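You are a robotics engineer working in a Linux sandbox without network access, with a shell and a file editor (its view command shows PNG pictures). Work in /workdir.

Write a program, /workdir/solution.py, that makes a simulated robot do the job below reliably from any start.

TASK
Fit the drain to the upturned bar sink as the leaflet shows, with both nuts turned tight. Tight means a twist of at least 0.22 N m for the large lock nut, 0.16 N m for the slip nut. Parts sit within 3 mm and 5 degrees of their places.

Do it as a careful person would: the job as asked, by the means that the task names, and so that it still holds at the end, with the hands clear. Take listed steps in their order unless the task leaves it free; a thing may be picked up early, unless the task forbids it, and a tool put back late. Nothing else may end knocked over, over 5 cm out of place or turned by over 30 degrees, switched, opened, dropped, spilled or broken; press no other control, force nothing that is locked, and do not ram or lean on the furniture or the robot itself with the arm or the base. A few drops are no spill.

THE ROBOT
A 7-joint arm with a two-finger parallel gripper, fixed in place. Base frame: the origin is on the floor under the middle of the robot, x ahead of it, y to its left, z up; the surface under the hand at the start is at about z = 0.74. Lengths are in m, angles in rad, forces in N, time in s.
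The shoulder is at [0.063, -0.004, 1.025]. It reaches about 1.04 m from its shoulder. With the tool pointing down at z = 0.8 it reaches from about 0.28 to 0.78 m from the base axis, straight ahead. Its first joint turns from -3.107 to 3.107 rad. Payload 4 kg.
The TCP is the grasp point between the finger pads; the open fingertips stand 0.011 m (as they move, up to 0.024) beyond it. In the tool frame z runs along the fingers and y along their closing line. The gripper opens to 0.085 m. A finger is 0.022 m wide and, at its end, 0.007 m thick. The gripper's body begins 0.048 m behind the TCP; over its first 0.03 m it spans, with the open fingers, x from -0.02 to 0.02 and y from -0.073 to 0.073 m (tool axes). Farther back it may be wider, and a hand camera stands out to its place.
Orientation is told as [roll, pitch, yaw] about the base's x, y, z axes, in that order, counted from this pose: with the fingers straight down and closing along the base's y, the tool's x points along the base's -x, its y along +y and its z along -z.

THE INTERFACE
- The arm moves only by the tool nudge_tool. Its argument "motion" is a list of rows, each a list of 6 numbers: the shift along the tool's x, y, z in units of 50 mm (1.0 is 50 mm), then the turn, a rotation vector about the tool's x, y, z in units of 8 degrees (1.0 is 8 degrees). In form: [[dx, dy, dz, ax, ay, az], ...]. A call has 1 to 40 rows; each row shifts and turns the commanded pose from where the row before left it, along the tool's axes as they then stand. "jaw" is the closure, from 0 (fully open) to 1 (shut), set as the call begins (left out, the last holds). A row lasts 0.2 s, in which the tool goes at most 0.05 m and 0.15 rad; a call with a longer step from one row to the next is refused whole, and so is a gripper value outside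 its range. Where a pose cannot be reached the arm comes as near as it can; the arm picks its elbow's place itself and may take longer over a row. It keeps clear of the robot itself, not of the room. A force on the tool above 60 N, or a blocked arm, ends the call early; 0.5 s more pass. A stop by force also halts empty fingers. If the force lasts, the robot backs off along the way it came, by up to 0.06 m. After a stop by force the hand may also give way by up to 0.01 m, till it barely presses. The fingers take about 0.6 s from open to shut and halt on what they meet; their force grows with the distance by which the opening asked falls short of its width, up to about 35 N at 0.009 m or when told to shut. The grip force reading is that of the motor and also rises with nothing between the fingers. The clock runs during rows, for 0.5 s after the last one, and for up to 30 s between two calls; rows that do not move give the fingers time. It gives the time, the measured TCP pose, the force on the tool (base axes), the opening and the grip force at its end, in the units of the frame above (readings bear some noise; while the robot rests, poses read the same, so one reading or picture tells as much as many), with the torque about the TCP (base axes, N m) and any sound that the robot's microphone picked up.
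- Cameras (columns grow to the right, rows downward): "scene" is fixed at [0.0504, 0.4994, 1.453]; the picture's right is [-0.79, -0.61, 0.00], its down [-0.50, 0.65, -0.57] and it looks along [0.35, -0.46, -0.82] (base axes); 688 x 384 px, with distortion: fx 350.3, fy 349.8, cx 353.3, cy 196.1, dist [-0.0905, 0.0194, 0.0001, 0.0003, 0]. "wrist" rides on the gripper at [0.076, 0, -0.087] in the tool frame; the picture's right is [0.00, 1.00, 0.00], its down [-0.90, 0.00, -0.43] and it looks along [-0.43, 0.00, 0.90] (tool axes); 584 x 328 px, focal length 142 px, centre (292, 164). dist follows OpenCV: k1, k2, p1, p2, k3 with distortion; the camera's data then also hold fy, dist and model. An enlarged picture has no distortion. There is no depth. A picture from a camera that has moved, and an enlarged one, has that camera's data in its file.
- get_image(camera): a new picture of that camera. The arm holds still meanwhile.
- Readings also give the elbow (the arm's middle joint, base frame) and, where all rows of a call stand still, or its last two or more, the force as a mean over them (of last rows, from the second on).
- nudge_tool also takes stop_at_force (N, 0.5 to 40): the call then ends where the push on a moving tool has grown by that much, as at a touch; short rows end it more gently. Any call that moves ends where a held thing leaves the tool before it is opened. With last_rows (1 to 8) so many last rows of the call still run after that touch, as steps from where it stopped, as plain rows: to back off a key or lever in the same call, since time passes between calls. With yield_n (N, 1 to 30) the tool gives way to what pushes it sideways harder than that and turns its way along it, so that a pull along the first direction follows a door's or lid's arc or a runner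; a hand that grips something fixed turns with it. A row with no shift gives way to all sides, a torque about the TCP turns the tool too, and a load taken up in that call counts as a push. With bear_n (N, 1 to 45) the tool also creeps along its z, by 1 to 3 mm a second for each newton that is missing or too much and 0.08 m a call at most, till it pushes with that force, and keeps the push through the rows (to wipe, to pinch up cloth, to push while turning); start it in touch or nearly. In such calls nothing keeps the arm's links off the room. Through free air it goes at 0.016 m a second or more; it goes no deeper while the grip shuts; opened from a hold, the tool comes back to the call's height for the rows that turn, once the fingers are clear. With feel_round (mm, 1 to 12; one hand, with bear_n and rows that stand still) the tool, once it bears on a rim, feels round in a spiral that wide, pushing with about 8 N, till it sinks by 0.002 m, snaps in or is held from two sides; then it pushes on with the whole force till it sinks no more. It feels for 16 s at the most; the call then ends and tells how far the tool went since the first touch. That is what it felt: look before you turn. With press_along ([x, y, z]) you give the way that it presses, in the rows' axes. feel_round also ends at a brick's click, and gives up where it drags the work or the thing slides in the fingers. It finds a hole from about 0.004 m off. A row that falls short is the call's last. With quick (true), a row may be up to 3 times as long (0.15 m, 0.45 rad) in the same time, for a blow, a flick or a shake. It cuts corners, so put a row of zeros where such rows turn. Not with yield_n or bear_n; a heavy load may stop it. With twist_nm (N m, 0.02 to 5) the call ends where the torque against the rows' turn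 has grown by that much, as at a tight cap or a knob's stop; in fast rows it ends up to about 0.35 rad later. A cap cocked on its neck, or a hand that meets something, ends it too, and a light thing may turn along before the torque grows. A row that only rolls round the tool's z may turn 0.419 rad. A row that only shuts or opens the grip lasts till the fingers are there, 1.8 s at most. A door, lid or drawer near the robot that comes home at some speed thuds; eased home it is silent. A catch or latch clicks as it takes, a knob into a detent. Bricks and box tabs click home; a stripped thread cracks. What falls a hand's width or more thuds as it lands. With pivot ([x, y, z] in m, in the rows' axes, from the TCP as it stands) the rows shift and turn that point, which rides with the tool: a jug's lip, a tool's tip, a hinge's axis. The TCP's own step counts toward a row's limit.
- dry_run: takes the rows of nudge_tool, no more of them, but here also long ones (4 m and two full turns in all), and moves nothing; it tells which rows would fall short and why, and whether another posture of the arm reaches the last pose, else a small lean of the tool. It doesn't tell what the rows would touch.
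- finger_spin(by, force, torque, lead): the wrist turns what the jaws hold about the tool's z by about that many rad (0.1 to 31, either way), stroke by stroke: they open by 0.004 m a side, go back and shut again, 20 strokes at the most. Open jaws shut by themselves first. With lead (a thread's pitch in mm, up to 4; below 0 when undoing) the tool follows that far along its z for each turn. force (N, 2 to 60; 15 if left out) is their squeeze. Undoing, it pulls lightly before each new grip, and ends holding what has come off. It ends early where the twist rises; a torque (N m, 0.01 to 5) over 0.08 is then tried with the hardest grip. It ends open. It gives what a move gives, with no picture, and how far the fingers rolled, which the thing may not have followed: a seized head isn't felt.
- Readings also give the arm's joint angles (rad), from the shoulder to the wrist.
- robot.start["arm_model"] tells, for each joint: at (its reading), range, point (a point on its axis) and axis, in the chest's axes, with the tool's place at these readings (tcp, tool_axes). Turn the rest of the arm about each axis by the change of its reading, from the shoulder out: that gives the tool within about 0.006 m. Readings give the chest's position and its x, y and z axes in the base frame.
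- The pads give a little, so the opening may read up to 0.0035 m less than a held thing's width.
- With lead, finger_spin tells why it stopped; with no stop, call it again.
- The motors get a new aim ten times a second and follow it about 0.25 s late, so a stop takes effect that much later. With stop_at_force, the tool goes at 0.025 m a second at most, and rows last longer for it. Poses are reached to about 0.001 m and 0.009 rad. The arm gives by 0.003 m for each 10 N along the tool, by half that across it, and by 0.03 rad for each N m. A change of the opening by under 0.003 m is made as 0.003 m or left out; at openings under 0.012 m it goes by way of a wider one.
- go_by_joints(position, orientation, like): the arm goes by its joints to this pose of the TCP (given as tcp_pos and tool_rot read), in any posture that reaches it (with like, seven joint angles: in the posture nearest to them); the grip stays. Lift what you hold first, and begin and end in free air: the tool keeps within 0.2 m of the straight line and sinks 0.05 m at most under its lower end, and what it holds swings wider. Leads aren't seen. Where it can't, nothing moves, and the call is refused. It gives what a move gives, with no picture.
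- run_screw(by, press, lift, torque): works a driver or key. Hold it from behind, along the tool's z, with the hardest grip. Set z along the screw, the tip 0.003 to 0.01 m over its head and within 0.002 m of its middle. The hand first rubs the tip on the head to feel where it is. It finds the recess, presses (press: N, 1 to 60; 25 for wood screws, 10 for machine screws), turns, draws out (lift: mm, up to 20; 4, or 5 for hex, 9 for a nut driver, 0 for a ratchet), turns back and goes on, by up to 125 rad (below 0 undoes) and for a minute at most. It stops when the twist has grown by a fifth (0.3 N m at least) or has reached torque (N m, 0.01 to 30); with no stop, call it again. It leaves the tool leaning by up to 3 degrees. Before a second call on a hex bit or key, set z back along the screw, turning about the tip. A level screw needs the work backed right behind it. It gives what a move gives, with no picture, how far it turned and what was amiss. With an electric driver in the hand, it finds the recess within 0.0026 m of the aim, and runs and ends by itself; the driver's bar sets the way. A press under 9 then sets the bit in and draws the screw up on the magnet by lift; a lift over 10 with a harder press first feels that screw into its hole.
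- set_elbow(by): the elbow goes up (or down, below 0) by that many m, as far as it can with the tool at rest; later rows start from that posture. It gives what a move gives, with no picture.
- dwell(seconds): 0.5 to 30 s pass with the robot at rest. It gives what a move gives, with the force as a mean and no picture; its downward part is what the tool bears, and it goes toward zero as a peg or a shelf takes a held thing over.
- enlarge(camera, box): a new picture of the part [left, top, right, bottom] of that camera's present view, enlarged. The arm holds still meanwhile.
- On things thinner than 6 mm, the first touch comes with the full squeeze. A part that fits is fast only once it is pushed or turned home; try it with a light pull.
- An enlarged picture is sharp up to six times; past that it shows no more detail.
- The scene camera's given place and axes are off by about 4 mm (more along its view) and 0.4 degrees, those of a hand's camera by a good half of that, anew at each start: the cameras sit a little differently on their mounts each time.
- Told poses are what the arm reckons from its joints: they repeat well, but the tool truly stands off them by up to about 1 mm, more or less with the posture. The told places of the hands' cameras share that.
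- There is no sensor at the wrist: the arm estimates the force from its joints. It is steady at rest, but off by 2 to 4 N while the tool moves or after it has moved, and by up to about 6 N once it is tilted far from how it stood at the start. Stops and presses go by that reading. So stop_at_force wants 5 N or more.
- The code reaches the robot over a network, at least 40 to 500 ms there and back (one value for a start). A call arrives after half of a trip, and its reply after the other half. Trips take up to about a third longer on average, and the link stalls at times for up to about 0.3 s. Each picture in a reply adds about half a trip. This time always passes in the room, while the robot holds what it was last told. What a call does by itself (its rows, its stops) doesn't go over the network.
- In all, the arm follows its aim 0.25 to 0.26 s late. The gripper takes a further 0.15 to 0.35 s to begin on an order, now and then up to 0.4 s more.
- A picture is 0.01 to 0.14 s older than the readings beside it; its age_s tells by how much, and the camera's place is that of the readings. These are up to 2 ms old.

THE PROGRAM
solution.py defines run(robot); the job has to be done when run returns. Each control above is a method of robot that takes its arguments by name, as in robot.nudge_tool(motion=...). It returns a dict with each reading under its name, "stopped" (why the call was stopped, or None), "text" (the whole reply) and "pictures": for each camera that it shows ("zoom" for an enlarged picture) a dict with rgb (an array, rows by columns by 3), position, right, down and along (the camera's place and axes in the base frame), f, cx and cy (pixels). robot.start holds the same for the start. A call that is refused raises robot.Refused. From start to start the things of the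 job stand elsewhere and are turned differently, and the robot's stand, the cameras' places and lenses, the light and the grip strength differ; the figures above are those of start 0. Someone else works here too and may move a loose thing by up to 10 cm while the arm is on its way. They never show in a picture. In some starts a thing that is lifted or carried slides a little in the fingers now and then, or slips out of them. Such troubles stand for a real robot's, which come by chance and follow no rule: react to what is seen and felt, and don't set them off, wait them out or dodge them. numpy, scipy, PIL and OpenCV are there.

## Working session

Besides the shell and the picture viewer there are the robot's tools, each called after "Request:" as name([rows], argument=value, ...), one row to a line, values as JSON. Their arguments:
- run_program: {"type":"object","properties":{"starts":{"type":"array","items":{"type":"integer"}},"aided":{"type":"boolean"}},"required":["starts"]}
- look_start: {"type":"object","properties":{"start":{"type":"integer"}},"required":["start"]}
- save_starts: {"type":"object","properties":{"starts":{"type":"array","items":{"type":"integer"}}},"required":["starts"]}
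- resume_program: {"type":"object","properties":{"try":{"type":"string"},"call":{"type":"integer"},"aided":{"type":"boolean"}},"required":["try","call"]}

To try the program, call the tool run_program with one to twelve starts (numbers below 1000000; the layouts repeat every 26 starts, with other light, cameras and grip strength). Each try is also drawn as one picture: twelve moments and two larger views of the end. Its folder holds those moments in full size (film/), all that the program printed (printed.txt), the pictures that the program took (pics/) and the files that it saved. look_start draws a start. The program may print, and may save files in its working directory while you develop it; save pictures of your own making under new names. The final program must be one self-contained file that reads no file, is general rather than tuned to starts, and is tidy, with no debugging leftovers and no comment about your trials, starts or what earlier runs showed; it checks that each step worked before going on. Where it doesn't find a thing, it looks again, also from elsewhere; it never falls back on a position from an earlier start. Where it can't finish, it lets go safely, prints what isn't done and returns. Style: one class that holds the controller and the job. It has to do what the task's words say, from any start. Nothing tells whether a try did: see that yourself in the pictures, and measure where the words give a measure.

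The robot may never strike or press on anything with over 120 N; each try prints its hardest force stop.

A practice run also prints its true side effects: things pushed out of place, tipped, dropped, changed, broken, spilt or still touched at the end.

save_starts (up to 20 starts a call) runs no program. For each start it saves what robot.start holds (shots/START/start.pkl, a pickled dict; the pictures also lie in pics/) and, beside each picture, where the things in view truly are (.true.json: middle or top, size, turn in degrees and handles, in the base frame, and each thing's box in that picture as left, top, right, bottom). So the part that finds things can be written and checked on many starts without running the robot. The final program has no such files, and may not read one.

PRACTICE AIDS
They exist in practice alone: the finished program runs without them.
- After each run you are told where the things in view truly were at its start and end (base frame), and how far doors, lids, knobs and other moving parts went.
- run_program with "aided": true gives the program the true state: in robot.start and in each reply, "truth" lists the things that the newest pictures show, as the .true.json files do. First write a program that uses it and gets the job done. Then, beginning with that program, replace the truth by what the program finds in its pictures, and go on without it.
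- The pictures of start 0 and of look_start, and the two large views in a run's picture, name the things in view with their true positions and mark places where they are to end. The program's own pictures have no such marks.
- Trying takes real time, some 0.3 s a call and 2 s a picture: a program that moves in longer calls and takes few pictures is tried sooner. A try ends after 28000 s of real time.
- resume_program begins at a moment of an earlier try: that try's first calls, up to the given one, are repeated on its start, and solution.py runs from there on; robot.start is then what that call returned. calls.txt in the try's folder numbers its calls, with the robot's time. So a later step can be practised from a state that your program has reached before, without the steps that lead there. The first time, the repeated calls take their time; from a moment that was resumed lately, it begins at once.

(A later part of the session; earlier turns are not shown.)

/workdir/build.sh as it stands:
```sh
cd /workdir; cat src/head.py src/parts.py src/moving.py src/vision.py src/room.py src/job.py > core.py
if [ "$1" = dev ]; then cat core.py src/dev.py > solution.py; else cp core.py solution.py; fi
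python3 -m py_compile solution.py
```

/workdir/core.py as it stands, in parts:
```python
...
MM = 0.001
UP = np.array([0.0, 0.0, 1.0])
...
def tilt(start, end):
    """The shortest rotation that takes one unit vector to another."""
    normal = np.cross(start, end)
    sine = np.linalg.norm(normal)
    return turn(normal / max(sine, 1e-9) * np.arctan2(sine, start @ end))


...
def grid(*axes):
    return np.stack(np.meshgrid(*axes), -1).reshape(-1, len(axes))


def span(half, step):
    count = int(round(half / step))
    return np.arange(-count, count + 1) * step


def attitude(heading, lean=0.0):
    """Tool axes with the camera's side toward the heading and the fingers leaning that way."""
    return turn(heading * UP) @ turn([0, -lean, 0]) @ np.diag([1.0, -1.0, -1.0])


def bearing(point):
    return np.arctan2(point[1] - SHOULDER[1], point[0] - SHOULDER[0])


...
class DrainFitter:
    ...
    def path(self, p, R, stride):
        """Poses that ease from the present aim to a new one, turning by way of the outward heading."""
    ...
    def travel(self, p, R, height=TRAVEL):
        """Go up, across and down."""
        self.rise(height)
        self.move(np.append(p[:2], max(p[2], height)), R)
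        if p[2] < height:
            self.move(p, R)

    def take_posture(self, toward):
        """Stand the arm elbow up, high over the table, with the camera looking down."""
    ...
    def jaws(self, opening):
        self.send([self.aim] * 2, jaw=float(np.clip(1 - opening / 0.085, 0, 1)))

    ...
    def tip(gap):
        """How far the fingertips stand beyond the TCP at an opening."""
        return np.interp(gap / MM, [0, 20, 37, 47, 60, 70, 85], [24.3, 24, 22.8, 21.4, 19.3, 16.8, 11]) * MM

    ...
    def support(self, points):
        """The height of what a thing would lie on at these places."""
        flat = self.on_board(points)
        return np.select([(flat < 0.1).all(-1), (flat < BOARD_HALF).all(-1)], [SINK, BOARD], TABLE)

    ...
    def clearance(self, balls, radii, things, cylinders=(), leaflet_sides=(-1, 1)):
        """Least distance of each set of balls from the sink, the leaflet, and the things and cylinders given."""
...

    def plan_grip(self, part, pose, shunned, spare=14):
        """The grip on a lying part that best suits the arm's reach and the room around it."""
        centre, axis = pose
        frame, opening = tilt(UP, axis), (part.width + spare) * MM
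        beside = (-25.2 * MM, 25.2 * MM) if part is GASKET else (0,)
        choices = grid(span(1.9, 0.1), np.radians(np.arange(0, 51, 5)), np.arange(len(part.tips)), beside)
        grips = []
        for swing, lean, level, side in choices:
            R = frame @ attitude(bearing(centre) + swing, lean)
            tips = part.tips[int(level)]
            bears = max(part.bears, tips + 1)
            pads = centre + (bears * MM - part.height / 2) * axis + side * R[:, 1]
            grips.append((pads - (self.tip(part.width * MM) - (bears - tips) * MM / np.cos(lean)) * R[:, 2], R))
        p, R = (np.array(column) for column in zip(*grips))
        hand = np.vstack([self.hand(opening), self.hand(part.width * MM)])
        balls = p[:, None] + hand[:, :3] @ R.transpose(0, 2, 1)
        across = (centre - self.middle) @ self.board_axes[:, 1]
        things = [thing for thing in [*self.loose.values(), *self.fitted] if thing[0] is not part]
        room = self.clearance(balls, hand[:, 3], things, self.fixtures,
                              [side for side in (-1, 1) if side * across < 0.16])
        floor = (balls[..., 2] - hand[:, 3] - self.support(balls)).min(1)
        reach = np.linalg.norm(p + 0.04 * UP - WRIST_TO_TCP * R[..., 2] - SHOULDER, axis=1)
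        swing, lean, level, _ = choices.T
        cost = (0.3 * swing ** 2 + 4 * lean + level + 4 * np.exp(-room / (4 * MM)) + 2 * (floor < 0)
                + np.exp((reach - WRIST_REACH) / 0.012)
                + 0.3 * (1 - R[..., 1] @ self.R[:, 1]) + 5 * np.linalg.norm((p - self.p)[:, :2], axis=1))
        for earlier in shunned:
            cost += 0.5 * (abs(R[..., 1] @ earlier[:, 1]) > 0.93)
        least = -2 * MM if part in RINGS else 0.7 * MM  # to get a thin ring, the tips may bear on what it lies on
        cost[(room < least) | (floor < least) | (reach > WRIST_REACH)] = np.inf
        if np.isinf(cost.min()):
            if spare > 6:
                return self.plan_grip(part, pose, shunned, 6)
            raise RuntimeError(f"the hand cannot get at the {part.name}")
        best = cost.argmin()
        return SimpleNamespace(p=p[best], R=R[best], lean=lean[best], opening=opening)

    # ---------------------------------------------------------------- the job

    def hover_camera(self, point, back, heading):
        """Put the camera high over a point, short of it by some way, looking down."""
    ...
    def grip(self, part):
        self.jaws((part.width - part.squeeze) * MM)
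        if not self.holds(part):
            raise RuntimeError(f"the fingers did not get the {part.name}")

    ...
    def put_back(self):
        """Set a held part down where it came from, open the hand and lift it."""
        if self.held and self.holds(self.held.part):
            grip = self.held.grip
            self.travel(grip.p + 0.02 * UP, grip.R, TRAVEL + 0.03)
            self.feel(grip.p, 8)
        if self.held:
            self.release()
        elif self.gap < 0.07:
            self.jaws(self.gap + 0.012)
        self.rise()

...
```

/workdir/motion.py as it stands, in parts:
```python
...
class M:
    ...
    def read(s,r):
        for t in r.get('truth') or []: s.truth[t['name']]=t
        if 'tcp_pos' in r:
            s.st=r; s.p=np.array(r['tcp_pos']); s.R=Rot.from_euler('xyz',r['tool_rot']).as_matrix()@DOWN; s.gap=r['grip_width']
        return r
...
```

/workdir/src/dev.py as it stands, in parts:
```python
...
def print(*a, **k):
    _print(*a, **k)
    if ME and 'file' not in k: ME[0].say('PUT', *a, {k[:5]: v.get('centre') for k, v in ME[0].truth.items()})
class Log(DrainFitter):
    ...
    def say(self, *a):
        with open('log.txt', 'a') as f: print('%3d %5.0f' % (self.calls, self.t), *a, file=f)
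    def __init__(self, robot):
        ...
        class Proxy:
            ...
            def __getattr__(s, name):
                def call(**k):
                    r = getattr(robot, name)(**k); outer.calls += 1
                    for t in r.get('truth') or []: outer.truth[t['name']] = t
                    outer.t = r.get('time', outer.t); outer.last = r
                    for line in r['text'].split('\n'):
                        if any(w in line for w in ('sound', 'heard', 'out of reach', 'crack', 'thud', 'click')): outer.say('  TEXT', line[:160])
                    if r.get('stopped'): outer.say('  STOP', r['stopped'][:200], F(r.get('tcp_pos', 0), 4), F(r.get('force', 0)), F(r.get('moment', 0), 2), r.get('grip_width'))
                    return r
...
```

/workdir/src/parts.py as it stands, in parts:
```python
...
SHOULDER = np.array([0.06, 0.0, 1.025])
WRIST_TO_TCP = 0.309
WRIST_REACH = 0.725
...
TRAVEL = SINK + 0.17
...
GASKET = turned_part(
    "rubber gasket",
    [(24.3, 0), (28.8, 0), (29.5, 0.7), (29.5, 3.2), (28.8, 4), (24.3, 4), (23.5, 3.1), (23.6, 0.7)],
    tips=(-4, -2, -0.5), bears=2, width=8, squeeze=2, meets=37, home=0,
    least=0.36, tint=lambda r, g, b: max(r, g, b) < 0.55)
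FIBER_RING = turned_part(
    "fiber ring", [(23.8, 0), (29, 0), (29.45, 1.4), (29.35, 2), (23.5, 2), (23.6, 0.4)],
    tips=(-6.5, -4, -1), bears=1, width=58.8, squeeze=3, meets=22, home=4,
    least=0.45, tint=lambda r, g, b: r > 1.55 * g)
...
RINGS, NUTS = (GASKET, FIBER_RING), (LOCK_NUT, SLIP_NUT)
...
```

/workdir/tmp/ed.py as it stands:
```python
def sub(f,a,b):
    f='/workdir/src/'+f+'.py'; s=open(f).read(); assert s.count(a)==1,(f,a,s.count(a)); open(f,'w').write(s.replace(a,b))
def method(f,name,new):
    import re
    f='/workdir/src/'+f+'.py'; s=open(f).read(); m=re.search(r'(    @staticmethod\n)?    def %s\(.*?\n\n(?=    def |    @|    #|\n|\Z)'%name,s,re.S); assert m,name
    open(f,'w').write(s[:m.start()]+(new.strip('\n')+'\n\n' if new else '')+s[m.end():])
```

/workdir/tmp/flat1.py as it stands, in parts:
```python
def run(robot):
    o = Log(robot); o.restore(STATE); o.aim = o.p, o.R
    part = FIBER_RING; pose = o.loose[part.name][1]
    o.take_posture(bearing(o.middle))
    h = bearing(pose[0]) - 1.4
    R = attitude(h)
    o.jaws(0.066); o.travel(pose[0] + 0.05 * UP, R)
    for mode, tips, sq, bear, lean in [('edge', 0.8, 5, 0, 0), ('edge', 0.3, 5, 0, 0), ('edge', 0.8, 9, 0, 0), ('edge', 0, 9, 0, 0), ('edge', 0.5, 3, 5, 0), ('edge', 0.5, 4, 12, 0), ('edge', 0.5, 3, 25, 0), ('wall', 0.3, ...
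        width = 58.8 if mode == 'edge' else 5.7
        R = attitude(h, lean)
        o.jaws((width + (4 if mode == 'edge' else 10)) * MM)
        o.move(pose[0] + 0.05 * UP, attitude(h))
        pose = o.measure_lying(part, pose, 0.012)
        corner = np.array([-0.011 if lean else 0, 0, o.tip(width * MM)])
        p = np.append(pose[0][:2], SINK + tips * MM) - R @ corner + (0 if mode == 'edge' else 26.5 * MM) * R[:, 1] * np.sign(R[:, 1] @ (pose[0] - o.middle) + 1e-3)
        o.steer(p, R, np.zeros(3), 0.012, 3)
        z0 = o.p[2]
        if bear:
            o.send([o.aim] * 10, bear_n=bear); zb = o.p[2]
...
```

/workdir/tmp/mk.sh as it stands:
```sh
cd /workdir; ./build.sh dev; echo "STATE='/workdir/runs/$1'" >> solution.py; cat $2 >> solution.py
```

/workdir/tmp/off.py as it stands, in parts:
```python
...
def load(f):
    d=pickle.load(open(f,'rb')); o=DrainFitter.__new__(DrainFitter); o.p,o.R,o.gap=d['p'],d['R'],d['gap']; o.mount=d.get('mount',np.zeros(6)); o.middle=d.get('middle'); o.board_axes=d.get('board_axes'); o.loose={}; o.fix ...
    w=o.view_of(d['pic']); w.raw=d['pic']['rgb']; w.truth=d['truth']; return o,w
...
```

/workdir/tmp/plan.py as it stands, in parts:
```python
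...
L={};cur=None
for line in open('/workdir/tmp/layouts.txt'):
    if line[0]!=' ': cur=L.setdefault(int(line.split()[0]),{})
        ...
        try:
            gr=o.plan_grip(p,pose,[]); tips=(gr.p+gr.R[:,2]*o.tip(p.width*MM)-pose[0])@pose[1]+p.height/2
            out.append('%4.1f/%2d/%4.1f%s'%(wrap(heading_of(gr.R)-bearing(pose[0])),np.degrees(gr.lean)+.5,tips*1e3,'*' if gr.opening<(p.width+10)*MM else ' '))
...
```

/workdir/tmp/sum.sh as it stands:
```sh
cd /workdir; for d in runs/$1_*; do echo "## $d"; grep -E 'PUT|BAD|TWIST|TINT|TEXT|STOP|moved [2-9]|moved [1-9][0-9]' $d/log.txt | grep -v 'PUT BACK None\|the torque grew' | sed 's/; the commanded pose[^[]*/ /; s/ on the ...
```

```bash
cd /workdir && for d in runs/040_*; do echo "#### $d"; grep -E 'CARRY|FAILED|STOP|TEXT|moved [2-9]|moved [1-9][0-9]' $d/log.txt | sed 's/; the commanded pose[^[]*/ /' | python3 -c "
import sys,re
n=0
for l in sys.stdin:
    if 'CARRY' in l:
        a,b=[eval(x) for x in re.findall(r'\[.*?\]',l)[:2]]
        n+=1
        if max(abs(x-y) for x,y in zip(a,b))<1.2 and a[2]<15: continue
    print(l.rstrip()[:170])
print('carries',n)"; done
```

```text
#### runs/040_start105
350   853   held [-0.7, 0.1, 15.4] [0.2, 1.6] gap 56.8 moved 3.2
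353   860 CARRY 12 [-0.7, 0.1, 15.4] [-0.8, -0.3, 15.6] [0.7, 1.7]
357   875   STOP stopped in row 12: the force on the tool changed by as much as was asked [0.6149, -0.0374, 0.7816] [-0.6, 0.8, 2.9] [-0.24, -0.09, 0.07] 0.0568
carries 14
#### runs/040_start106
120   275   TEXT heard: thud
120   275   STOP stopped in row 14: the held thing left the tool [0.6299, -0.051, 1.0543] [-0.7, 2.1, -1.4] [-0.36, -0.14, 0.01] 0.0555
120   275 FAILED 4 stopped in row 14: the held thing left the tool [0.624, -0.033, 0.763] 3
144   318 CARRY 5 [-0.4, -0.7, 17.8] [-0.4, 0.1, 18.0] [24.8, -0.2]
168   372   STOP stopped in row 2: the held thing left the tool [0.6193, -0.0428, 0.7782] [2.5, 1.2, -0.5] [-0.29, 0.16, 0.2] 0.0573
173   380 CARRY 6 [0.3, -0.9, 18.2] [-0.0, -0.5, 18.3] [27.5, -4.1]
198   433   STOP stopped in row 2: the held thing left the tool [0.6189, -0.0423, 0.7954] [0.7, 0.8, -2.3] [-0.01, -0.2, 0.03] 0.0545
198   433 FAILED 7 stopped in row 2: the held thing left the tool [0.622, -0.032, 0.763] 0
220   472   held [0.5, -1.3, 19.3] [33.7, -4.3] gap 57.3 moved 2.5
223   478 CARRY 8 [0.5, -1.3, 19.3] [-0.1, -0.6, 19.0] [32.7, -4.1]
249   532   held [-0.3, -0.6, 19.0] [37.9, -4.4] gap 56.8 moved 2.4
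252   539 CARRY 9 [-0.3, -0.6, 19.0] [-0.6, 0.3, 18.9] [37.2, -3.8]
254   546   TEXT out of reach, approached as far as the arm can: row 9 (row 9: joint 7 at its end (1 is at the shoulder); short by 0.004 m and 0.035 rad)
254   546 FAILED 10 out of reach [0.61, 0.029, 1.038] 4
255   548   TEXT out of reach, approached as far as the arm can: row 2 (row 2: joint 7 at its end (1 is at the shoulder); short by 0.012 m and 0.07 rad)
255   548 FAILED 11 out of reach [0.611, 0.027, 1.038] 4
carries 8
#### runs/040_start107
carries 14
#### runs/040_start108
carries 14
#### runs/040_start54
197   530   held [0.2, -0.4, 8.5] [0.5, -0.3] gap 56.8 moved 4.8
197   530 CARRY 6 [-0.5, -0.2, 13.2] [0.2, -0.4, 8.5] [0.5, -0.3]
199   538   TEXT heard: thud
199   538   STOP stopped in row 15: the held thing left the tool [0.6343, -0.0586, 1.0536] [1.7, 0.7, -1.2] [-0.07, 0.33, 0.02] 0.0568
199   538 FAILED 7 stopped in row 15: the held thing left the tool [0.628, -0.04, 0.762] 15
227   608 CARRY 8 [-0.2, 0.3, 18.6] [-1.1, -0.3, 18.9] [22.6, -0.5]
256   684 CARRY 9 [-0.1, -0.0, 19.2] [-0.1, -0.4, 19.4] [17.7, 0.2]
285   761 CARRY 10 [-0.2, 0.2, 19.6] [0.2, -0.4, 19.1] [18.1, -0.2]
311   829   held [0.3, 0.2, 19.1] [19.6, -0.6] gap 57.2 moved 2.3
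314   838 CARRY 11 [0.3, 0.2, 19.1] [0.2, -0.5, 19.1] [20.3, -0.1]
343   915 CARRY 12 [-0.2, 0.5, 18.8] [-0.1, -0.3, 19.1] [18.0, -0.2]
360   965 FAILED 13 the hand cannot get at the fiber ring [0.631, -0.038, 0.763] 16
carries 12
#### runs/040_start62
146   341   STOP stopped in row 13: the held thing left the tool [0.6229, 0.0744, 1.0536] [-1.2, 0.7, -1.1] [-0.02, 0.01, -0.2] 0.056
146   341 FAILED 5 stopped in row 13: the held thing left the tool [0.62, 0.021, 0.762] 165
171   391 FAILED 6 the fiber ring is not seen in the fingers [0.633, 0.03, 0.759] 171
197   446 FAILED 7 the fiber ring is not seen in the fingers [0.633, 0.031, 0.759] 171
221   504 FAILED 8 the fingers did not get the fiber ring [0.634, 0.031, 0.759] 171
carries 5
#### runs/040_start81
carries 14
#### runs/040_start83
301   725 CARRY 10 [0.6, 0.6, 12.3] [-0.7, 0.5, 11.7] [0.5, -0.1]
353   850 CARRY 12 [0.2, 0.4, 11.5] [-1.0, 0.2, 11.3] [0.3, -0.4]
carries 14
#### runs/040_start84
119   322 CARRY 3 [-0.4, 0.4, 12.3] [0.9, 0.7, 12.3] [0.2, -0.1]
carries 14
#### runs/040_start91
226   521   TEXT heard: thud
226   521   STOP stopped in row 13: the held thing left the tool [0.6056, -0.0355, 0.8578] [0.8, -0.5, 0.0] [0.04, 0.27, 0.07] 0.0559
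226   521 FAILED 8 stopped in row 13: the held thing left the tool [0.606, -0.037, 0.763] 0
carries 13
```

```bash
cd /workdir && python3 - <<'EOF'
import re
s=open('tmp/flat1.py').read()
s=re.sub(r"in \[\('edge', 0.8.*\]:", "in [('wall', 0.5, 5.7, 0, 0), ('wall', -0.5, 5.7, 0, 0), ('edge', 0.0, 3, 0, 0.15), ('edge', -1, 3, 0, 0.3), ('edge', -1, 4, 0, 0.6), ('edge', -2, 3, 0, 0.8), ('edge', -3, 4, 0, 0.8), ('wall', -1, 5.7, 0, 0.3), ('wall', -1, 5.7, 0, 0.6), ('wall', -2, 3, 0, 0.8)]:", s)
s=s.replace("h = bearing(pose[0]) - 1.4", "h = bearing(pose[0]) - 0.0").replace("o.jaws(0.066); o.travel", "o.jaws(0.066); o.travel")
s=s.replace("        R = attitude(h, lean)\n", "        h = bearing(pose[0]) - (1.4 if mode == 'edge' else 0.0)\n        R = attitude(h, lean)\n")
open('tmp/flat1.py','w').write(s)
EOF
sh tmp/mk.sh 037_start85/s_208.pkl tmp/flat1.py && echo built
```

```text
built
```

View /workdir/runs/040_start106/film.png

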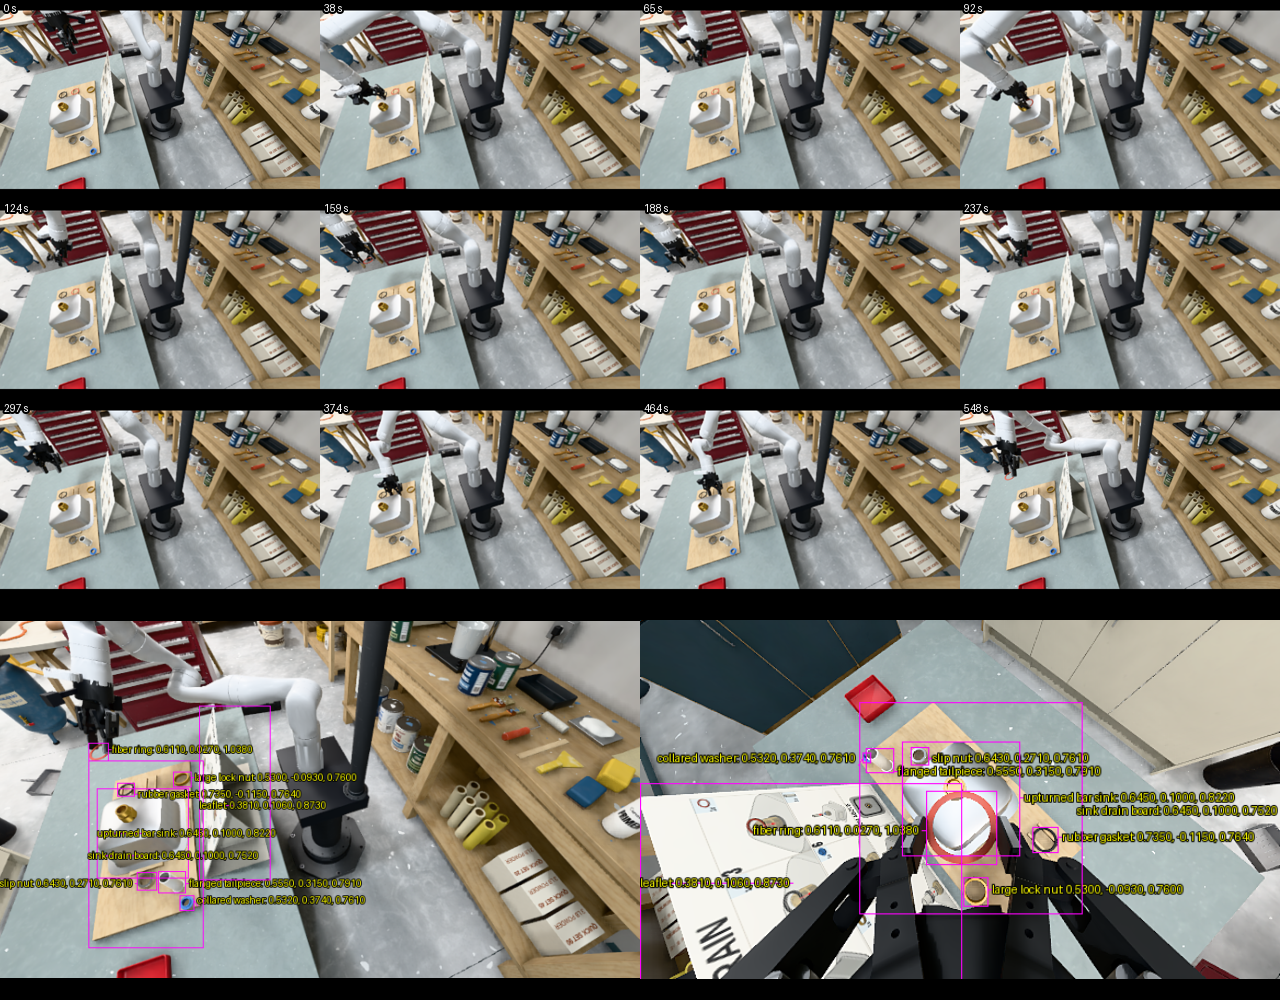

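Request:
resume_program(try="runs/037_start85", call=208, aided=true)

```text
start 85: the program crashed; ended at 619 s after 112 calls; force stops 0; side effects: none; picture: runs/041_start85/film.png
truly, at the start (base frame, m): rubber gasket middle [0.515, 0.015, 0.764], turned -90.0 degrees; fiber ring middle [0.605, 0.015, 0.763], turned -90.0 degrees; collared washer middle [0.505, -0.368, 0.761], turned -153.0 degrees; flanged tailpiece middle [0.66, -0.42, 0.791], turned -103.0 degrees; large lock nut middle [0.695, 0.015, 0.76], turned -90.0 degrees; slip nut middle [0.589, -0.389, 0.761], turned 158.0 degrees
truly, at the end (base frame, m): rubber gasket middle [0.605, -0.261, 0.856], turned -26.0 degrees; fiber ring middle [0.602, -0.063, 0.763], turned 120.0 degrees; collared washer middle [0.505, -0.368, 0.761], turned -153.0 degrees; flanged tailpiece middle [0.66, -0.42, 0.791], turned -103.0 degrees; large lock nut middle [0.695, 0.015, 0.76], turned -90.0 degrees; slip nut middle [0.589, -0.389, 0.761], turned 158.0 degrees; upturned bar sink middle [0.605, -0.2, 0.822], turned -90.0 degrees; sink drain board middle [0.605, -0.2, 0.752], turned -90.0 degrees; leaflet middle [0.88, -0.2, 0.873], turned -90.0 degrees
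wall 0.5 5.7 0 0 z [878.7, 878.9, 879.3] F 2.3 gap 0.0 0.0 ring [0.608, -0.139, 0.855] 0
wall -0.5 5.7 0 0 z [877.7, 878.2, 877.3] F -0.6 gap 0.0 0.0 ring [0.61, -0.132, 0.855] 0
edge 0.0 3 0 0.15 z [874.9, 875.4, 876.6] F 2.8 gap 0.0564 0.0564 ring [0.612, -0.131, 0.855] 0
edge -1 3 0 0.3 z [874.9, 874.8, 876.2] F 2.9 gap 0.0567 0.0567 ring [0.613, -0.131, 0.873] 0
edge -1 4 0 0.6 z [875.3, 875.7, 876.4] F 1.6 gap 0.0567 0.0567 ring [0.613, -0.132, 0.873] 0
edge -2 3 0 0.8 z [873.5, 874.7, 875.7] F 3.0 gap 0.0573 0.0573 ring [0.612, -0.132, 0.873] 0
edge -3 4 0 0.8 z [872.5, 874.5, 875.8] F 4.6 gap 0.0573 0.0573 ring [0.612, -0.134, 0.871] 0
wall -1 5.7 0 0.3 z [879.4, 880.2, 880.2] F 0.0 gap 0.0 0.0 ring [0.602, -0.063, 0.763] 0
Traceback (most recent call last):
  File "solution.py", line 998, in run
    pose = o.measure_lying(part, pose, 0.012)
  File "solution.py", line 641, in measure_lying
    raise RuntimeError(f"the {part.name} is no longer where it was")
RuntimeError: the fiber ring is no longer where it was
```

```bash
cd /workdir && grep -E "grip |CARRY|FAILED" runs/040_start106/log.txt | cut -c1-120; ls runs/040_start106/s_* 2>/dev/null | head; python3 - <<'EOF'
import pickle,glob
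for f in sorted(glob.glob('/workdir/runs/040_start106/v_*.pkl')):
    t=pickle.load(open(f,'rb'))['truth']; print(f[-7:-4], t.get('leaflet',{}).get('centre'), end='; ')
EOF
```

```text
 24    60 grip fiber ring [645.1, -115.2, 775.0] open 73 swing -1.3 lean 0
 28    72 grip fiber ring [644.5, -116.3, 775.1] open 73 swing -1.3 lean 0
 40    92 CARRY 0 [0.2, 0.4, 12.8] [-0.4, 0.3, 12.6] [0.4, -0.7]
 50   118 grip fiber ring [645.2, -115.4, 775.0] open 73 swing -1.3 lean 0
 54   131 grip fiber ring [644.1, -116.7, 774.9] open 73 swing -1.3 lean 0
 66   151 CARRY 1 [-0.5, 0.5, 12.3] [-1.4, 0.1, 11.8] [0.2, -0.7]
 76   178 grip fiber ring [645.1, -115.6, 775.0] open 73 swing -1.3 lean 0
 80   191 grip fiber ring [644.3, -116.1, 774.9] open 73 swing -1.3 lean 0
 92   210 CARRY 2 [-0.0, 0.5, 12.2] [-0.8, 0.2, 12.1] [0.4, -0.2]
102   237 grip fiber ring [645.1, -115.7, 775.0] open 73 swing -1.3 lean 0
106   250 grip fiber ring [644.4, -116.3, 774.9] open 73 swing -1.3 lean 0
118   269 CARRY 3 [-0.8, 0.7, 11.9] [-1.3, 0.1, 11.6] [0.2, 0.4]
120   275 FAILED 4 stopped in row 14: the held thing left the tool; the commanded pose is now the measured one [0.624, -
128   287 grip fiber ring [622.3, -39.3, 779.3] open 73 swing 1.3 lean 20
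132   300 grip fiber ring [621.1, -41.1, 778.4] open 73 swing 1.3 lean 25
144   318 CARRY 5 [-0.4, -0.7, 17.8] [-0.4, 0.1, 18.0] [24.8, -0.2]
157   349 grip fiber ring [619.7, -42.1, 777.0] open 73 swing 1.3 lean 35
161   361 grip fiber ring [619.3, -42.6, 777.5] open 73 swing 1.2 lean 25
173   380 CARRY 6 [0.3, -0.9, 18.2] [-0.0, -0.5, 18.3] [27.5, -4.1]
186   410 grip fiber ring [619.7, -42.4, 777.0] open 73 swing 1.3 lean 35
190   422 grip fiber ring [619.2, -42.4, 777.5] open 73 swing 1.2 lean 25
198   433 FAILED 7 stopped in row 2: the held thing left the tool; the commanded pose is now the measured one [0.622, -0
207   449 grip fiber ring [619.4, -42.0, 777.0] open 73 swing 1.3 lean 35
211   461 grip fiber ring [618.3, -43.3, 776.8] open 73 swing 1.2 lean 30
223   478 CARRY 8 [0.5, -1.3, 19.3] [-0.1, -0.6, 19.0] [32.7, -4.1]
236   509 grip fiber ring [619.4, -40.6, 777.0] open 73 swing 1.3 lean 35
240   521 grip fiber ring [618.9, -42.1, 776.8] open 73 swing 1.3 lean 30
252   539 CARRY 9 [-0.3, -0.6, 19.0] [-0.6, 0.3, 18.9] [37.2, -3.8]
254   546 FAILED 10 out of reach [0.61, 0.029, 1.038] 4
255   548 FAILED 11 out of reach [0.611, 0.027, 1.038] 4
004 [0.371, 0.078, 0.873]; 006 [0.371, 0.078, 0.873]; 008 [0.371, 0.078, 0.873]; 010 [0.371, 0.078, 0.873]; 012 [0.371, 0.078, 0.873]; 014 [0.371, 0.078, 0.873]; 018 [0.371, 0.078, 0.873]; 021 [0.371, 0.078, 0.873]; 024 [0.371, 0.078, 0.873]; 028 [0.371, 0.078, 0.873]; 034 [0.371, 0.078, 0.873]; 037 [0.371, 0.078, 0.873]; 040 [0.371, 0.078, 0.873]; 050 [0.371, 0.078, 0.873]; 054 [0.371, 0.078, 0.873]; 060 [0.371, 0.078, 0.873]; 063 [0.371, 0.078, 0.873]; 066 [0.371, 0.078, 0.873]; 076 [0.371, 0.078, 0.873]; 080 [0.371, 0.078, 0.873]; 086 [0.371, 0.078, 0.873]; 089 [0.371, 0.078, 0.873]; 092 [0.371, 0.078, 0.873]; 102 [0.371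, 0.078, 0.873]; 106 [0.371, 0.078, 0.873]; 112 [0.371, 0.078, 0.873]; 115 [0.371, 0.078, 0.873]; 118 [0.371, 0.078, 0.873]; 128 [0.371, 0.078, 0.873]; 132 [0.371, 0.078, 0.873]; 138 [0.371, 0.078, 0.873]; 141 [0.371, 0.078, 0.873]; 144 [0.371, 0.078, 0.873]; 157 [0.371, 0.078, 0.873]; 161 [0.371, 0.078, 0.873]; 167 [0.371, 0.078, 0.873]; 170 [0.371, 0.078, 0.873]; 173 [0.371, 0.078, 0.873]; 186 [0.371, 0.078, 0.873]; 190 [0.371, 0.078, 0.873]; 196 [0.371, 0.078, 0.873]; 207 [0.371, 0.078, 0.873]; 211 [0.371, 0.078, 0.873]; 217 [0.371, 0.078, 0.873]; 220 [0.371, 0.078, 0.873]; 223 [0.371, 0.078, 0.873]; 236 [0.371, 0.078, 0.873]; 240 [0.371, 0.078, 0.873]; 246 [0.371, 0.078, 0.873]; 249 [0.371, 0.078, 0.873]; 252 [0.371, 0.078, 0.873]; 
```

```bash
cd /workdir
cat > tmp/e11.py <<'EOF'
import sys; sys.path.insert(0, '/workdir/tmp')
from ed import *
method('room', 'plan_grip', '''
    def plan_grip(self, part, pose, shunned, spare=14):
        """The grip on a lying part that best suits the arm's reach and the room around it.

        The gasket is pinched by its wall. With no depth to be had, the thin fiber ring slips under
        flat fingertips, so it is then taken with the corners of leaning fingers.
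        """
        centre, axis = pose
        frame, opening = tilt(UP, axis), (part.width + spare) * MM
        beside = (-25.2 * MM, 25.2 * MM) if part is GASKET else (0,)
        choices = grid(span(1.9, 0.1), np.radians(np.arange(0, 51, 5)), np.arange(len(part.tips)), beside)
        by_corner = (part is FIBER_RING) & (choices[:, 2] == len(part.tips) - 1)
        grips = []
        for (swing, lean, level, side), corner in zip(choices, by_corner):
            R = frame @ attitude(bearing(centre) + swing, lean)
            tips = part.tips[int(level)]
            bears = max(part.bears, tips + 1)
            pads = centre + (bears * MM - part.height / 2) * axis + R @ [0.0105 * corner, side, 0]
            grips.append((pads - (self.tip(part.width * MM) - (bears - tips) * MM / np.cos(lean)) * R[:, 2], R))
        p, R = (np.array(column) for column in zip(*grips))
        hand = np.vstack([self.hand(opening), self.hand(part.width * MM)])
        balls = p[:, None] + hand[:, :3] @ R.transpose(0, 2, 1)
        across = (centre - self.middle) @ self.board_axes[:, 1]
        things = [thing for thing in [*self.loose.values(), *self.fitted] if thing[0] is not part]
        room = self.clearance(balls, hand[:, 3], things, self.fixtures,
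                              [side for side in (-1, 1) if side * across < 0.16])
        floor = (balls[..., 2] - hand[:, 3] - self.support(balls)).min(1)
        reach = np.linalg.norm(p + 0.04 * UP - WRIST_TO_TCP * R[..., 2] - SHOULDER, axis=1)
        swing, lean, level, _ = choices.T
        cost = (0.3 * swing ** 2 + 4 * lean + level + 4 * np.exp(-room / (4 * MM)) + 2 * (floor < 0)
                + np.exp((reach - WRIST_REACH) / 0.012)
                + 0.3 * (1 - R[..., 1] @ self.R[:, 1]) + 5 * np.linalg.norm((p - self.p)[:, :2], axis=1))
        for earlier in shunned:
            cost += 0.5 * (abs(R[..., 1] @ earlier[:, 1]) > 0.93)
        least = -2 * MM if part in RINGS else 0.7 * MM  # to get a ring, the tips may bear on what it lies on
        cost[(room < least) | (floor < least) | (reach > WRIST_REACH) | (by_corner & (lean < 0.3))] = np.inf
        if np.isinf(cost.min()):
            if spare > 6:
                return self.plan_grip(part, pose, shunned, 6)
            raise RuntimeError(f"the hand cannot get at the {part.name}")
        best = cost.argmin()
        return SimpleNamespace(p=p[best], R=R[best], lean=lean[best], opening=opening)
''')
sub('job', '''            grip = self.held.grip
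            self.travel(grip.p + 0.02 * UP, grip.R, TRAVEL + 0.03)
''', '''            grip = self.held.grip
            self.take_posture(bearing(self.middle))
            self.travel(grip.p + 0.02 * UP, grip.R, TRAVEL + 0.03)
''')
sub('dev', "outer.t = r.get('time', outer.t); outer.last = r", """outer.t = r.get('time', outer.t); outer.last = r
                    if r.get('elbow') and r['elbow'][2] < min(1.27, outer.low - 0.01): outer.say('  ELBOW', r['elbow'], r['joint angles'])
                    if r.get('elbow'): outer.low = r['elbow'][2]""")
sub('dev', "    t = 0\n", "    t = 0; low = 2\n")
EOF
python3 tmp/e11.py && ./build.sh && python3 tmp/plan.py | cut -c1-32 | tr '\n' ' ' && sh tmp/mk.sh none tmp/ring1.py && echo built
```

```text
 0  0.3/10/-4.0  -1.2/ 0/-6.5  -  1  0.1/ 0/-4.0   1.6/ 0/-6.5  -  2  0.2/ 5/-4.0  -1.3/ 0/-6.5     3  0.0/ 0/-4.0   1.5/ 0/-6.5     4  0.2/ 0/-4.0  -1.3/ 0/-6.5  -  5  0.2/ 5/-4.0  -1.3/ 0/-6.5     6  0.0/ 0/-4.0   1.5/ 0/-6.5     7  0.0/ 0/-4.0   1.5/ 0/-6.5     8  0.0/ 0/-4.0   1.5/ 0/-6.5  -  9 -0.1/10/-4.0   1.4/ 0/-6.5    10  0.0/ 0/-4.0  -1.5/ 0/-6.5    11 -0.1/10/-4.0   1.4/ 0/-6.5    12  0.1/ 0/-4.0   1.6/ 0/-6.5  - 13  0.1/ 0/-4.0   1.6/ 0/-6.5    14  0.2/ 0/-4.0  -1.3/ 0/-6.5  - 15  0.0/ 0/-4.0   1.5/ 0/-6.5    16  0.4/10/-4.0  -1.1/ 0/-6.5    17 -0.1/ 0/-4.0   1.4/ 0/-6.5    18  0.2/ 5/-4.0  -1.3/ 0/-6.5    19 -0.3/10/-4.0   1.3/ 0/-6.5    20  0.0/ 0/-4.0   1.5/ 0/-6.5    21 -0.1/10/-4.0   1.4/ 0/-6.5    22  0.0/ 0/-4.0   1.5/ 0/-6.5    23  0.2/ 0/-4.0  -1.3/ 0/-6.5  - 24  0.0/ 0/-4.0   1.4/ 0/-6.5    25 -0.5/ 0/-4.0   1.1/ 0/-6.5    built
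```

Request:
run_program(starts=[83,85,90,94], aided=true)

```text
start 83: the program ran to its end; ended at 918 s after 414 calls; force stops 0; side effects: none; picture: runs/042_start83/film.png
truly, at the start (base frame, m): rubber gasket middle [0.735, -0.115, 0.764], turned 90.0 degrees; fiber ring middle [0.645, -0.115, 0.763], turned 90.0 degrees; collared washer middle [0.577, 0.358, 0.761], turned -99.0 degrees; flanged tailpiece middle [0.568, 0.272, 0.791], turned 44.0 degrees; large lock nut middle [0.555, -0.115, 0.76], turned 90.0 degrees; slip nut middle [0.672, 0.386, 0.761], turned -85.0 degrees; leaflet middle [0.379, 0.112, 0.873], turned 92.0 degrees; upturned bar sink middle [0.645, 0.1, 0.822], turned 90.0 degrees; sink drain board middle [0.645, 0.1, 0.752], turned 90.0 degrees
truly, at the end (base frame, m): rubber gasket middle [0.734, -0.113, 0.764], turned -155.0 degrees; fiber ring middle [0.647, -0.234, 0.741], turned -62.0 degrees; collared washer middle [0.577, 0.358, 0.761], turned -99.0 degrees; flanged tailpiece middle [0.568, 0.272, 0.791], turned 44.0 degrees; large lock nut middle [0.555, -0.115, 0.76], turned 90.0 degrees; slip nut middle [0.672, 0.386, 0.761], turned -85.0 degrees; upturned bar sink middle [0.645, 0.1, 0.822], turned 90.0 degrees; sink drain board middle [0.645, 0.1, 0.752], turned 90.0 degrees; leaflet middle [0.379, 0.112, 0.873], turned 92.0 degrees

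start 85: the program ran to its end; ended at 716 s after 350 calls; force stops 0; side effects: none; picture: runs/042_start85/film.png
truly, at the start (base frame, m): rubber gasket middle [0.515, 0.015, 0.764], turned -90.0 degrees; fiber ring middle [0.605, 0.015, 0.763], turned -90.0 degrees; collared washer middle [0.505, -0.368, 0.761], turned -153.0 degrees; flanged tailpiece middle [0.66, -0.42, 0.791], turned -103.0 degrees; large lock nut middle [0.695, 0.015, 0.76], turned -90.0 degrees; slip nut middle [0.589, -0.389, 0.761], turned 158.0 degrees
truly, at the end (base frame, m): rubber gasket middle [0.515, 0.015, 0.764], turned 5.0 degrees; fiber ring middle [0.606, 0.016, 0.763], turned -162.0 degrees; collared washer middle [0.505, -0.368, 0.761], turned -153.0 degrees; flanged tailpiece middle [0.66, -0.42, 0.791], turned -103.0 degrees; large lock nut middle [0.695, 0.015, 0.76], turned -90.0 degrees; slip nut middle [0.589, -0.389, 0.761], turned 158.0 degrees; upturned bar sink middle [0.605, -0.2, 0.822], turned -90.0 degrees; sink drain board middle [0.605, -0.2, 0.752], turned -90.0 degrees

start 90: the program ran to its end; ended at 1024 s after 436 calls; force stops 0; side effects: none; picture: runs/042_start90/film.png
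truly, at the start (base frame, m): rubber gasket middle [0.515, -0.035, 0.764], turned -90.0 degrees; fiber ring middle [0.605, -0.035, 0.763], turned -90.0 degrees; collared washer middle [0.515, -0.465, 0.761], turned -90.0 degrees; flanged tailpiece middle [0.663, -0.443, 0.791], turned 44.0 degrees; large lock nut middle [0.695, -0.035, 0.76], turned -90.0 degrees; slip nut middle [0.595, -0.525, 0.761], turned 71.0 degrees
truly, at the end (base frame, m): rubber gasket middle [0.514, -0.034, 0.764], turned 2.0 degrees; fiber ring middle [0.605, -0.034, 0.763], turned 73.0 degrees; collared washer middle [0.515, -0.465, 0.761], turned -90.0 degrees; flanged tailpiece middle [0.663, -0.443, 0.791], turned 44.0 degrees; large lock nut middle [0.695, -0.035, 0.76], turned -90.0 degrees; slip nut middle [0.595, -0.525, 0.761], turned 71.0 degrees; upturned bar sink middle [0.605, -0.25, 0.822], turned -90.0 degrees; sink drain board middle [0.605, -0.25, 0.752], turned -90.0 degrees

start 94: the program ran to its end; ended at 978 s after 418 calls; force stops 0; side effects: none; picture: runs/042_start94/film.png
truly, at the start (base frame, m): rubber gasket middle [0.368, -0.672, 0.764], turned 45.0 degrees; fiber ring middle [0.304, -0.608, 0.763], turned 45.0 degrees; collared washer middle [0.687, -0.282, 0.761], turned -180.0 degrees; flanged tailpiece middle [0.529, -0.274, 0.791], turned 138.0 degrees; large lock nut middle [0.235, -0.51, 0.76], turned 131.0 degrees; slip nut middle [0.592, -0.316, 0.761], turned 148.0 degrees; leaflet middle [0.272, -0.247, 0.873], turned 45.0 degrees; upturned bar sink middle [0.456, -0.456, 0.822], turned 45.0 degrees; sink drain board middle [0.456, -0.456, 0.752], turned 45.0 degrees
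truly, at the end (base frame, m): rubber gasket middle [0.359, -0.655, 0.764], turned 73.0 degrees; fiber ring middle [0.305, -0.608, 0.763], turned -173.0 degrees; collared washer middle [0.687, -0.282, 0.761], turned -180.0 degrees; flanged tailpiece middle [0.529, -0.274, 0.791], turned 138.0 degrees; large lock nut middle [0.235, -0.51, 0.76], turned 131.0 degrees; slip nut middle [0.592, -0.316, 0.761], turned 148.0 degrees; upturned bar sink middle [0.456, -0.456, 0.822], turned 45.0 degrees; sink drain board middle [0.456, -0.456, 0.752], turned 45.0 degrees; leaflet middle [0.272, -0.247, 0.873], turned 45.0 degrees
```

```bash
cd /workdir && for d in runs/042_*; do echo "#### $d"; grep -E 'SET|FAILED|ELBOW|TEXT|STOP' $d/log.txt | sed 's/; the commanded pose[^[]*/ /; s/ on the tool changed by as much as was asked//' | cut -c1-160; done
```

```text
#### runs/042_start83
 30    80   ELBOW [0.4069, -0.049, 1.258] [-0.124, 0.983, 0.045, 0.344, -0.035, 1.813, 0.176]
 31    82   ELBOW [0.433, -0.0499, 1.213] [-0.12, 1.107, 0.038, 0.749, -0.031, 1.285, 0.182]
 44   106   ELBOW [0.4509, -0.0489, 1.173] [-0.112, 1.211, 0.059, 0.529, -0.051, 1.393, -0.021]
 52   120 SET rubber gasket tries 1 [0.759, -0.114, 0.763] 15
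 60   144   ELBOW [0.413, -0.0131, 1.2532] [-0.021, 0.993, 0.332, 0.344, -0.124, 1.744, -1.094]
 61   146   ELBOW [0.4569, -0.0082, 1.165] [-0.005, 1.225, 0.316, 0.51, -0.138, 1.353, -1.131]
 69   161 FAILED rubber gasket the fingers did not get the rubber gasket
 79   189   ELBOW [0.415, 0.0051, 1.2499] [0.03, 0.998, 0.403, 0.356, -0.086, 1.742, -1.297]
 80   191   ELBOW [0.459, 0.011, 1.158] [0.044, 1.243, 0.384, 0.497, -0.106, 1.374, -1.367]
101   230 SET rubber gasket tries 2 [0.733, -0.143, 0.762] 11
109   253   ELBOW [0.398, -0.0962, 1.2561] [-0.262, 0.988, 0.003, 0.337, -0.044, 1.738, 0.445]
110   256   ELBOW [0.418, -0.102, 1.2209] [-0.264, 1.086, -0.005, 0.799, -0.038, 1.178, 0.464]
131   299 SET rubber gasket tries 1 [0.643, 0.16, 0.856] 0
153   350   ELBOW [0.398, -0.0639, 1.2681] [-0.171, 0.955, 0.058, 1.131, -0.08, 1.049, 0.052]
155   355   ELBOW [0.4041, -0.065, 1.258] [-0.173, 0.983, 0.054, 1.141, -0.079, 1.012, 0.063]
161   363 SET fiber ring tries 1 [0.671, -0.115, 0.762] 13
170   387   ELBOW [0.402, -0.041, 1.2672] [-0.103, 0.955, 0.18, 1.121, -0.162, 1.079, -0.497]
191   425 SET fiber ring tries 1 [0.644, -0.094, 0.763] 0
221   495 SET fiber ring tries 1 [0.644, 0.039, 0.855] 0
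251   551 SET fiber ring tries 1 [0.705, 0.1, 0.855] 0
259   572   ELBOW [0.3999, 0.0418, 1.269] [0.138, 0.953, -0.059, 0.412, 0.045, 1.775, -0.009]
281   613 SET fiber ring tries 1 [0.645, -0.235, 0.741] 0
290   636   ELBOW [0.395, -0.1111, 1.254] [-0.305, 0.991, 0.176, 1.087, -0.168, 1.075, -0.003]
298   648   STOP stopped in row 2: the held thing left the tool [0.6478, -0.236, 0.7611] [1.5, 1.7, -0.4] [-0.36, 0.12, 0.03] 0.0652
298   648 FAILED fiber ring the fingers did not get the fiber ring
309   674   ELBOW [0.3989, -0.1029, 1.2509] [-0.279, 0.998, 0.239, 1.079, -0.23, 1.089, -0.264]
319   687 FAILED fiber ring the fiber ring is not seen in the fingers
325   713   STOP stopped in row 14: the force [0.6482, -0.2389, 0.7634] [0.0, -0.1, 2.6] [0.11, -0.1, -0.01] 0.0564
337   741   ELBOW [0.405, -0.092, 1.2479] [-0.244, 1.007, 0.316, 1.075, -0.302, 1.101, -0.625]
347   754 FAILED fiber ring the fiber ring is not seen in the fingers
365   809   ELBOW [0.3889, -0.1281, 1.2528] [-0.356, 0.997, 0.058, 1.068, -0.052, 1.08, 1.031]
375   823 FAILED fiber ring the fiber ring is not seen in the fingers
380   846   ELBOW [0.3741, -0.1672, 1.25] [-0.473, 1.002, 0.147, 1.18, -0.564, 1.007, 1.789]
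405   900   ELBOW [0.408, -0.056, 1.2542] [-0.143, 0.997, -0.08, 0.323, 0.072, 1.819, -0.049]
406   903   ELBOW [0.4341, -0.0631, 1.2071] [-0.154, 1.126, -0.073, 0.714, 0.072, 1.299, -0.063]
414   917 SET rubber gasket tries 1 [0.734, -0.113, 0.764] 0
#### runs/042_start85
 51   116 SET rubber gasket tries 1 [0.491, 0.016, 0.763] 14
 82   182 SET rubber gasket tries 1 [0.515, 0.045, 0.761] 11
113   250 SET rubber gasket tries 1 [0.605, -0.261, 0.856] 0
144   315 SET fiber ring tries 1 [0.58, 0.015, 0.762] 14
174   375 SET fiber ring tries 1 [0.605, -0.005, 0.763] 0
204   440 SET fiber ring tries 1 [0.606, -0.141, 0.855] 0
222   476 FAILED fiber ring the fingers did not get the fiber ring
254   535 SET fiber ring tries 2 [0.545, -0.199, 0.855] 0
284   594 SET fiber ring tries 1 [0.606, 0.136, 0.741] 0
314   653 SET fiber ring tries 1 [0.606, 0.016, 0.763] 0
345   716 SET rubber gasket tries 1 [0.515, 0.015, 0.764] 0
#### runs/042_start90
 51   126 SET rubber gasket tries 1 [0.491, -0.032, 0.763] 15
 81   198 SET rubber gasket tries 1 [0.515, -0.003, 0.761] 11
102   250   ELBOW [0.3491, -0.193, 1.2619] [-0.572, 0.977, -0.283, 0.382, 0.239, 1.796, 1.449]
111   271 SET rubber gasket tries 1 [0.604, -0.311, 0.856] 0
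141   340 SET fiber ring tries 1 [0.578, -0.034, 0.761] 13
171   407 SET fiber ring tries 1 [0.605, -0.054, 0.763] 0
201   479 SET fiber ring tries 1 [0.605, -0.191, 0.855] 0
220   518 FAILED fiber ring the fiber ring is not seen in the fingers
259   604 SET fiber ring tries 2 [0.545, -0.25, 0.855] 0
278   642 FAILED fiber ring the fiber ring is not seen in the fingers
306   702 FAILED fiber ring the fiber ring is not seen in the fingers
332   763   STOP stopped in row 2: the held thing left the tool [0.5478, -0.2538, 0.8776] [-0.6, 1.0, 0.2] [-0.19, -0.25, -0.01] 0.0557
332   763 FAILED fiber ring the fingers did not get the fiber ring
364   831 SET fiber ring tries 4 [0.604, 0.087, 0.741] 0
394   896 SET fiber ring tries 1 [0.605, -0.034, 0.763] 0
436  1023 SET rubber gasket tries 1 [0.514, -0.034, 0.764] 0
#### runs/042_start94
 30    86   ELBOW [0.2012, -0.3223, 1.2552] [-1.141, 0.991, -0.016, 0.344, -0.054, 1.642, 0.391]
 31    89   ELBOW [0.2099, -0.3449, 1.2132] [-1.145, 1.107, -0.017, 0.771, -0.058, 1.101, 0.426]
 43   110   ELBOW [0.222, -0.3189, 1.247] [-1.087, 1.014, 0.073, 0.312, -0.065, 1.541, -0.021]
 44   114   ELBOW [0.2339, -0.3329, 1.2139] [-1.073, 1.105, 0.068, 0.808, -0.07, 0.956, -0.002]
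 52   128 SET rubber gasket tries 1 [0.385, -0.688, 0.763] 15
 60   154   ELBOW [0.2712, -0.2901, 1.2452] [-0.925, 1.016, 0.367, 0.344, -0.026, 1.6, -0.939]
 61   156   ELBOW [0.3002, -0.3281, 1.1349] [-0.925, 1.3, 0.36, 0.384, -0.045, 1.29, -1.026]
 71   174 FAILED rubber gasket the rubber gasket is not seen in the fingers
 76   198   ELBOW [0.227, -0.3529, 1.1811] [-1.114, 1.19, 0.035, 0.625, -0.099, 1.152, 0.325]
 77   202   STOP stopped in row 14: the force [0.4015, -0.668, 0.7875] [0.8, -0.2, 1.1] [-0.04, 0.32, -0.14] 0.0061
 88   230   ELBOW [0.2029, -0.323, 1.2533] [-1.14, 0.995, 0.11, 0.354, -0.079, 1.531, -0.051]
 89   233   ELBOW [0.216, -0.3361, 1.2248] [-1.121, 1.073, 0.103, 0.852, -0.086, 0.955, -0.031]
 99   248 FAILED rubber gasket the rubber gasket is not seen in the fingers
103   267   ELBOW [0.197, -0.314, 1.2689] [-1.145, 0.949, 0.11, 0.351, -0.086, 1.58, -0.045]
104   271   ELBOW [0.216, -0.3389, 1.2188] [-1.126, 1.089, 0.103, 0.86, -0.098, 0.934, -0.023]
116   304   ELBOW [0.1781, -0.334, 1.2521] [-1.215, 1.002, -0.117, 0.347, -0.094, 1.614, 0.82]
117   307   ELBOW [0.1781, -0.357, 1.214] [-1.237, 1.107, -0.124, 0.791, -0.099, 1.077, 0.902]
119   312   ELBOW [0.2039, -0.3561, 1.196] [-1.173, 1.152, -0.051, 0.654, -0.073, 1.206, 0.747]
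126   322   STOP stopped in row 3: the held thing left the tool [0.3861, -0.6529, 0.8052] [-1.3, -0.3, -1.3] [0.1, -0.17, -0.12] 0.0
126   322 FAILED rubber gasket stopped in row 3: the held thing left the tool 
138   352   ELBOW [0.167, -0.3449, 1.241] [-1.257, 1.033, -0.056, 0.983, -0.115, 0.808, 0.459]
140   356   ELBOW [0.182, -0.353, 1.2179] [-1.223, 1.093, -0.019, 0.812, -0.094, 0.995, 0.415]
147   367 FAILED rubber gasket the rubber gasket slipped out of the fingers
158   395   ELBOW [0.1481, -0.3389, 1.2579] [-1.302, 0.986, -0.134, 0.407, -0.113, 1.48, 0.691]
159   397   ELBOW [0.1419, -0.3609, 1.224] [-1.333, 1.08, -0.15, 0.895, -0.127, 0.911, 0.798]
180   442 SET rubber gasket tries 1 [0.5, -0.413, 0.856] 0
188   466   ELBOW [0.2032, -0.316, 1.262] [-1.131, 0.965, 0.325, 0.389, -0.274, 1.801, -1.127]
189   469   ELBOW [0.23, -0.3239, 1.2331] [-1.072, 1.049, 0.311, 0.925, -0.29, 1.204, -1.054]
202   496   ELBOW [0.222, -0.3421, 1.208] [-1.114, 1.119, 0.194, 0.768, -0.187, 1.265, 0.079]
210   510 SET fiber ring tries 1 [0.324, -0.626, 0.762] 13
218   533   ELBOW [0.199, -0.3221, 1.2581] [-1.147, 0.983, 0.169, 0.346, -0.147, 1.813, -0.365]
219   536   ELBOW [0.2189, -0.3431, 1.21] [-1.121, 1.112, 0.164, 0.761, -0.154, 1.276, -0.332]
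240   576 SET fiber ring tries 1 [0.318, -0.594, 0.763] 0
249   603   ELBOW [0.237, -0.315, 1.2411] [-1.042, 1.026, 0.293, 0.974, -0.269, 1.173, -1.054]
270   650 SET fiber ring tries 1 [0.415, -0.498, 0.855] 0
289   689 FAILED fiber ring the fiber ring is not seen in the fingers
328   776 SET fiber ring tries 2 [0.498, -0.498, 0.855] 0
336   798   ELBOW [0.2841, -0.2701, 1.2569] [-0.864, 0.988, -0.079, 0.339, 0.065, 1.815, -0.01]
350   829   ELBOW [0.1381, -0.3411, 1.259] [-1.332, 0.979, 0.033, 1.192, -0.054, 0.621, 0.044]
358   842 SET fiber ring tries 1 [0.22, -0.693, 0.741] 0
366   866   ELBOW [0.1439, -0.3411, 1.2561] [-1.312, 0.984, 0.197, 0.344, -0.173, 1.73, 0.037]
367   869   ELBOW [0.1621, -0.3691, 1.1991] [-1.288, 1.14, 0.183, 0.75, -0.182, 1.175, 0.079]
388   909 SET fiber ring tries 1 [0.305, -0.608, 0.763] 0
409   958   ELBOW [0.2139, -0.3189, 1.2529] [-1.107, 0.998, 0.005, 0.312, 0.002, 1.836, -0.028]
410   962   ELBOW [0.2379, -0.3641, 1.138] [-1.105, 1.299, 0.016, 0.319, -0.01, 1.529, -0.028]
418   978 SET rubber gasket tries 1 [0.359, -0.655, 0.764] 0
```

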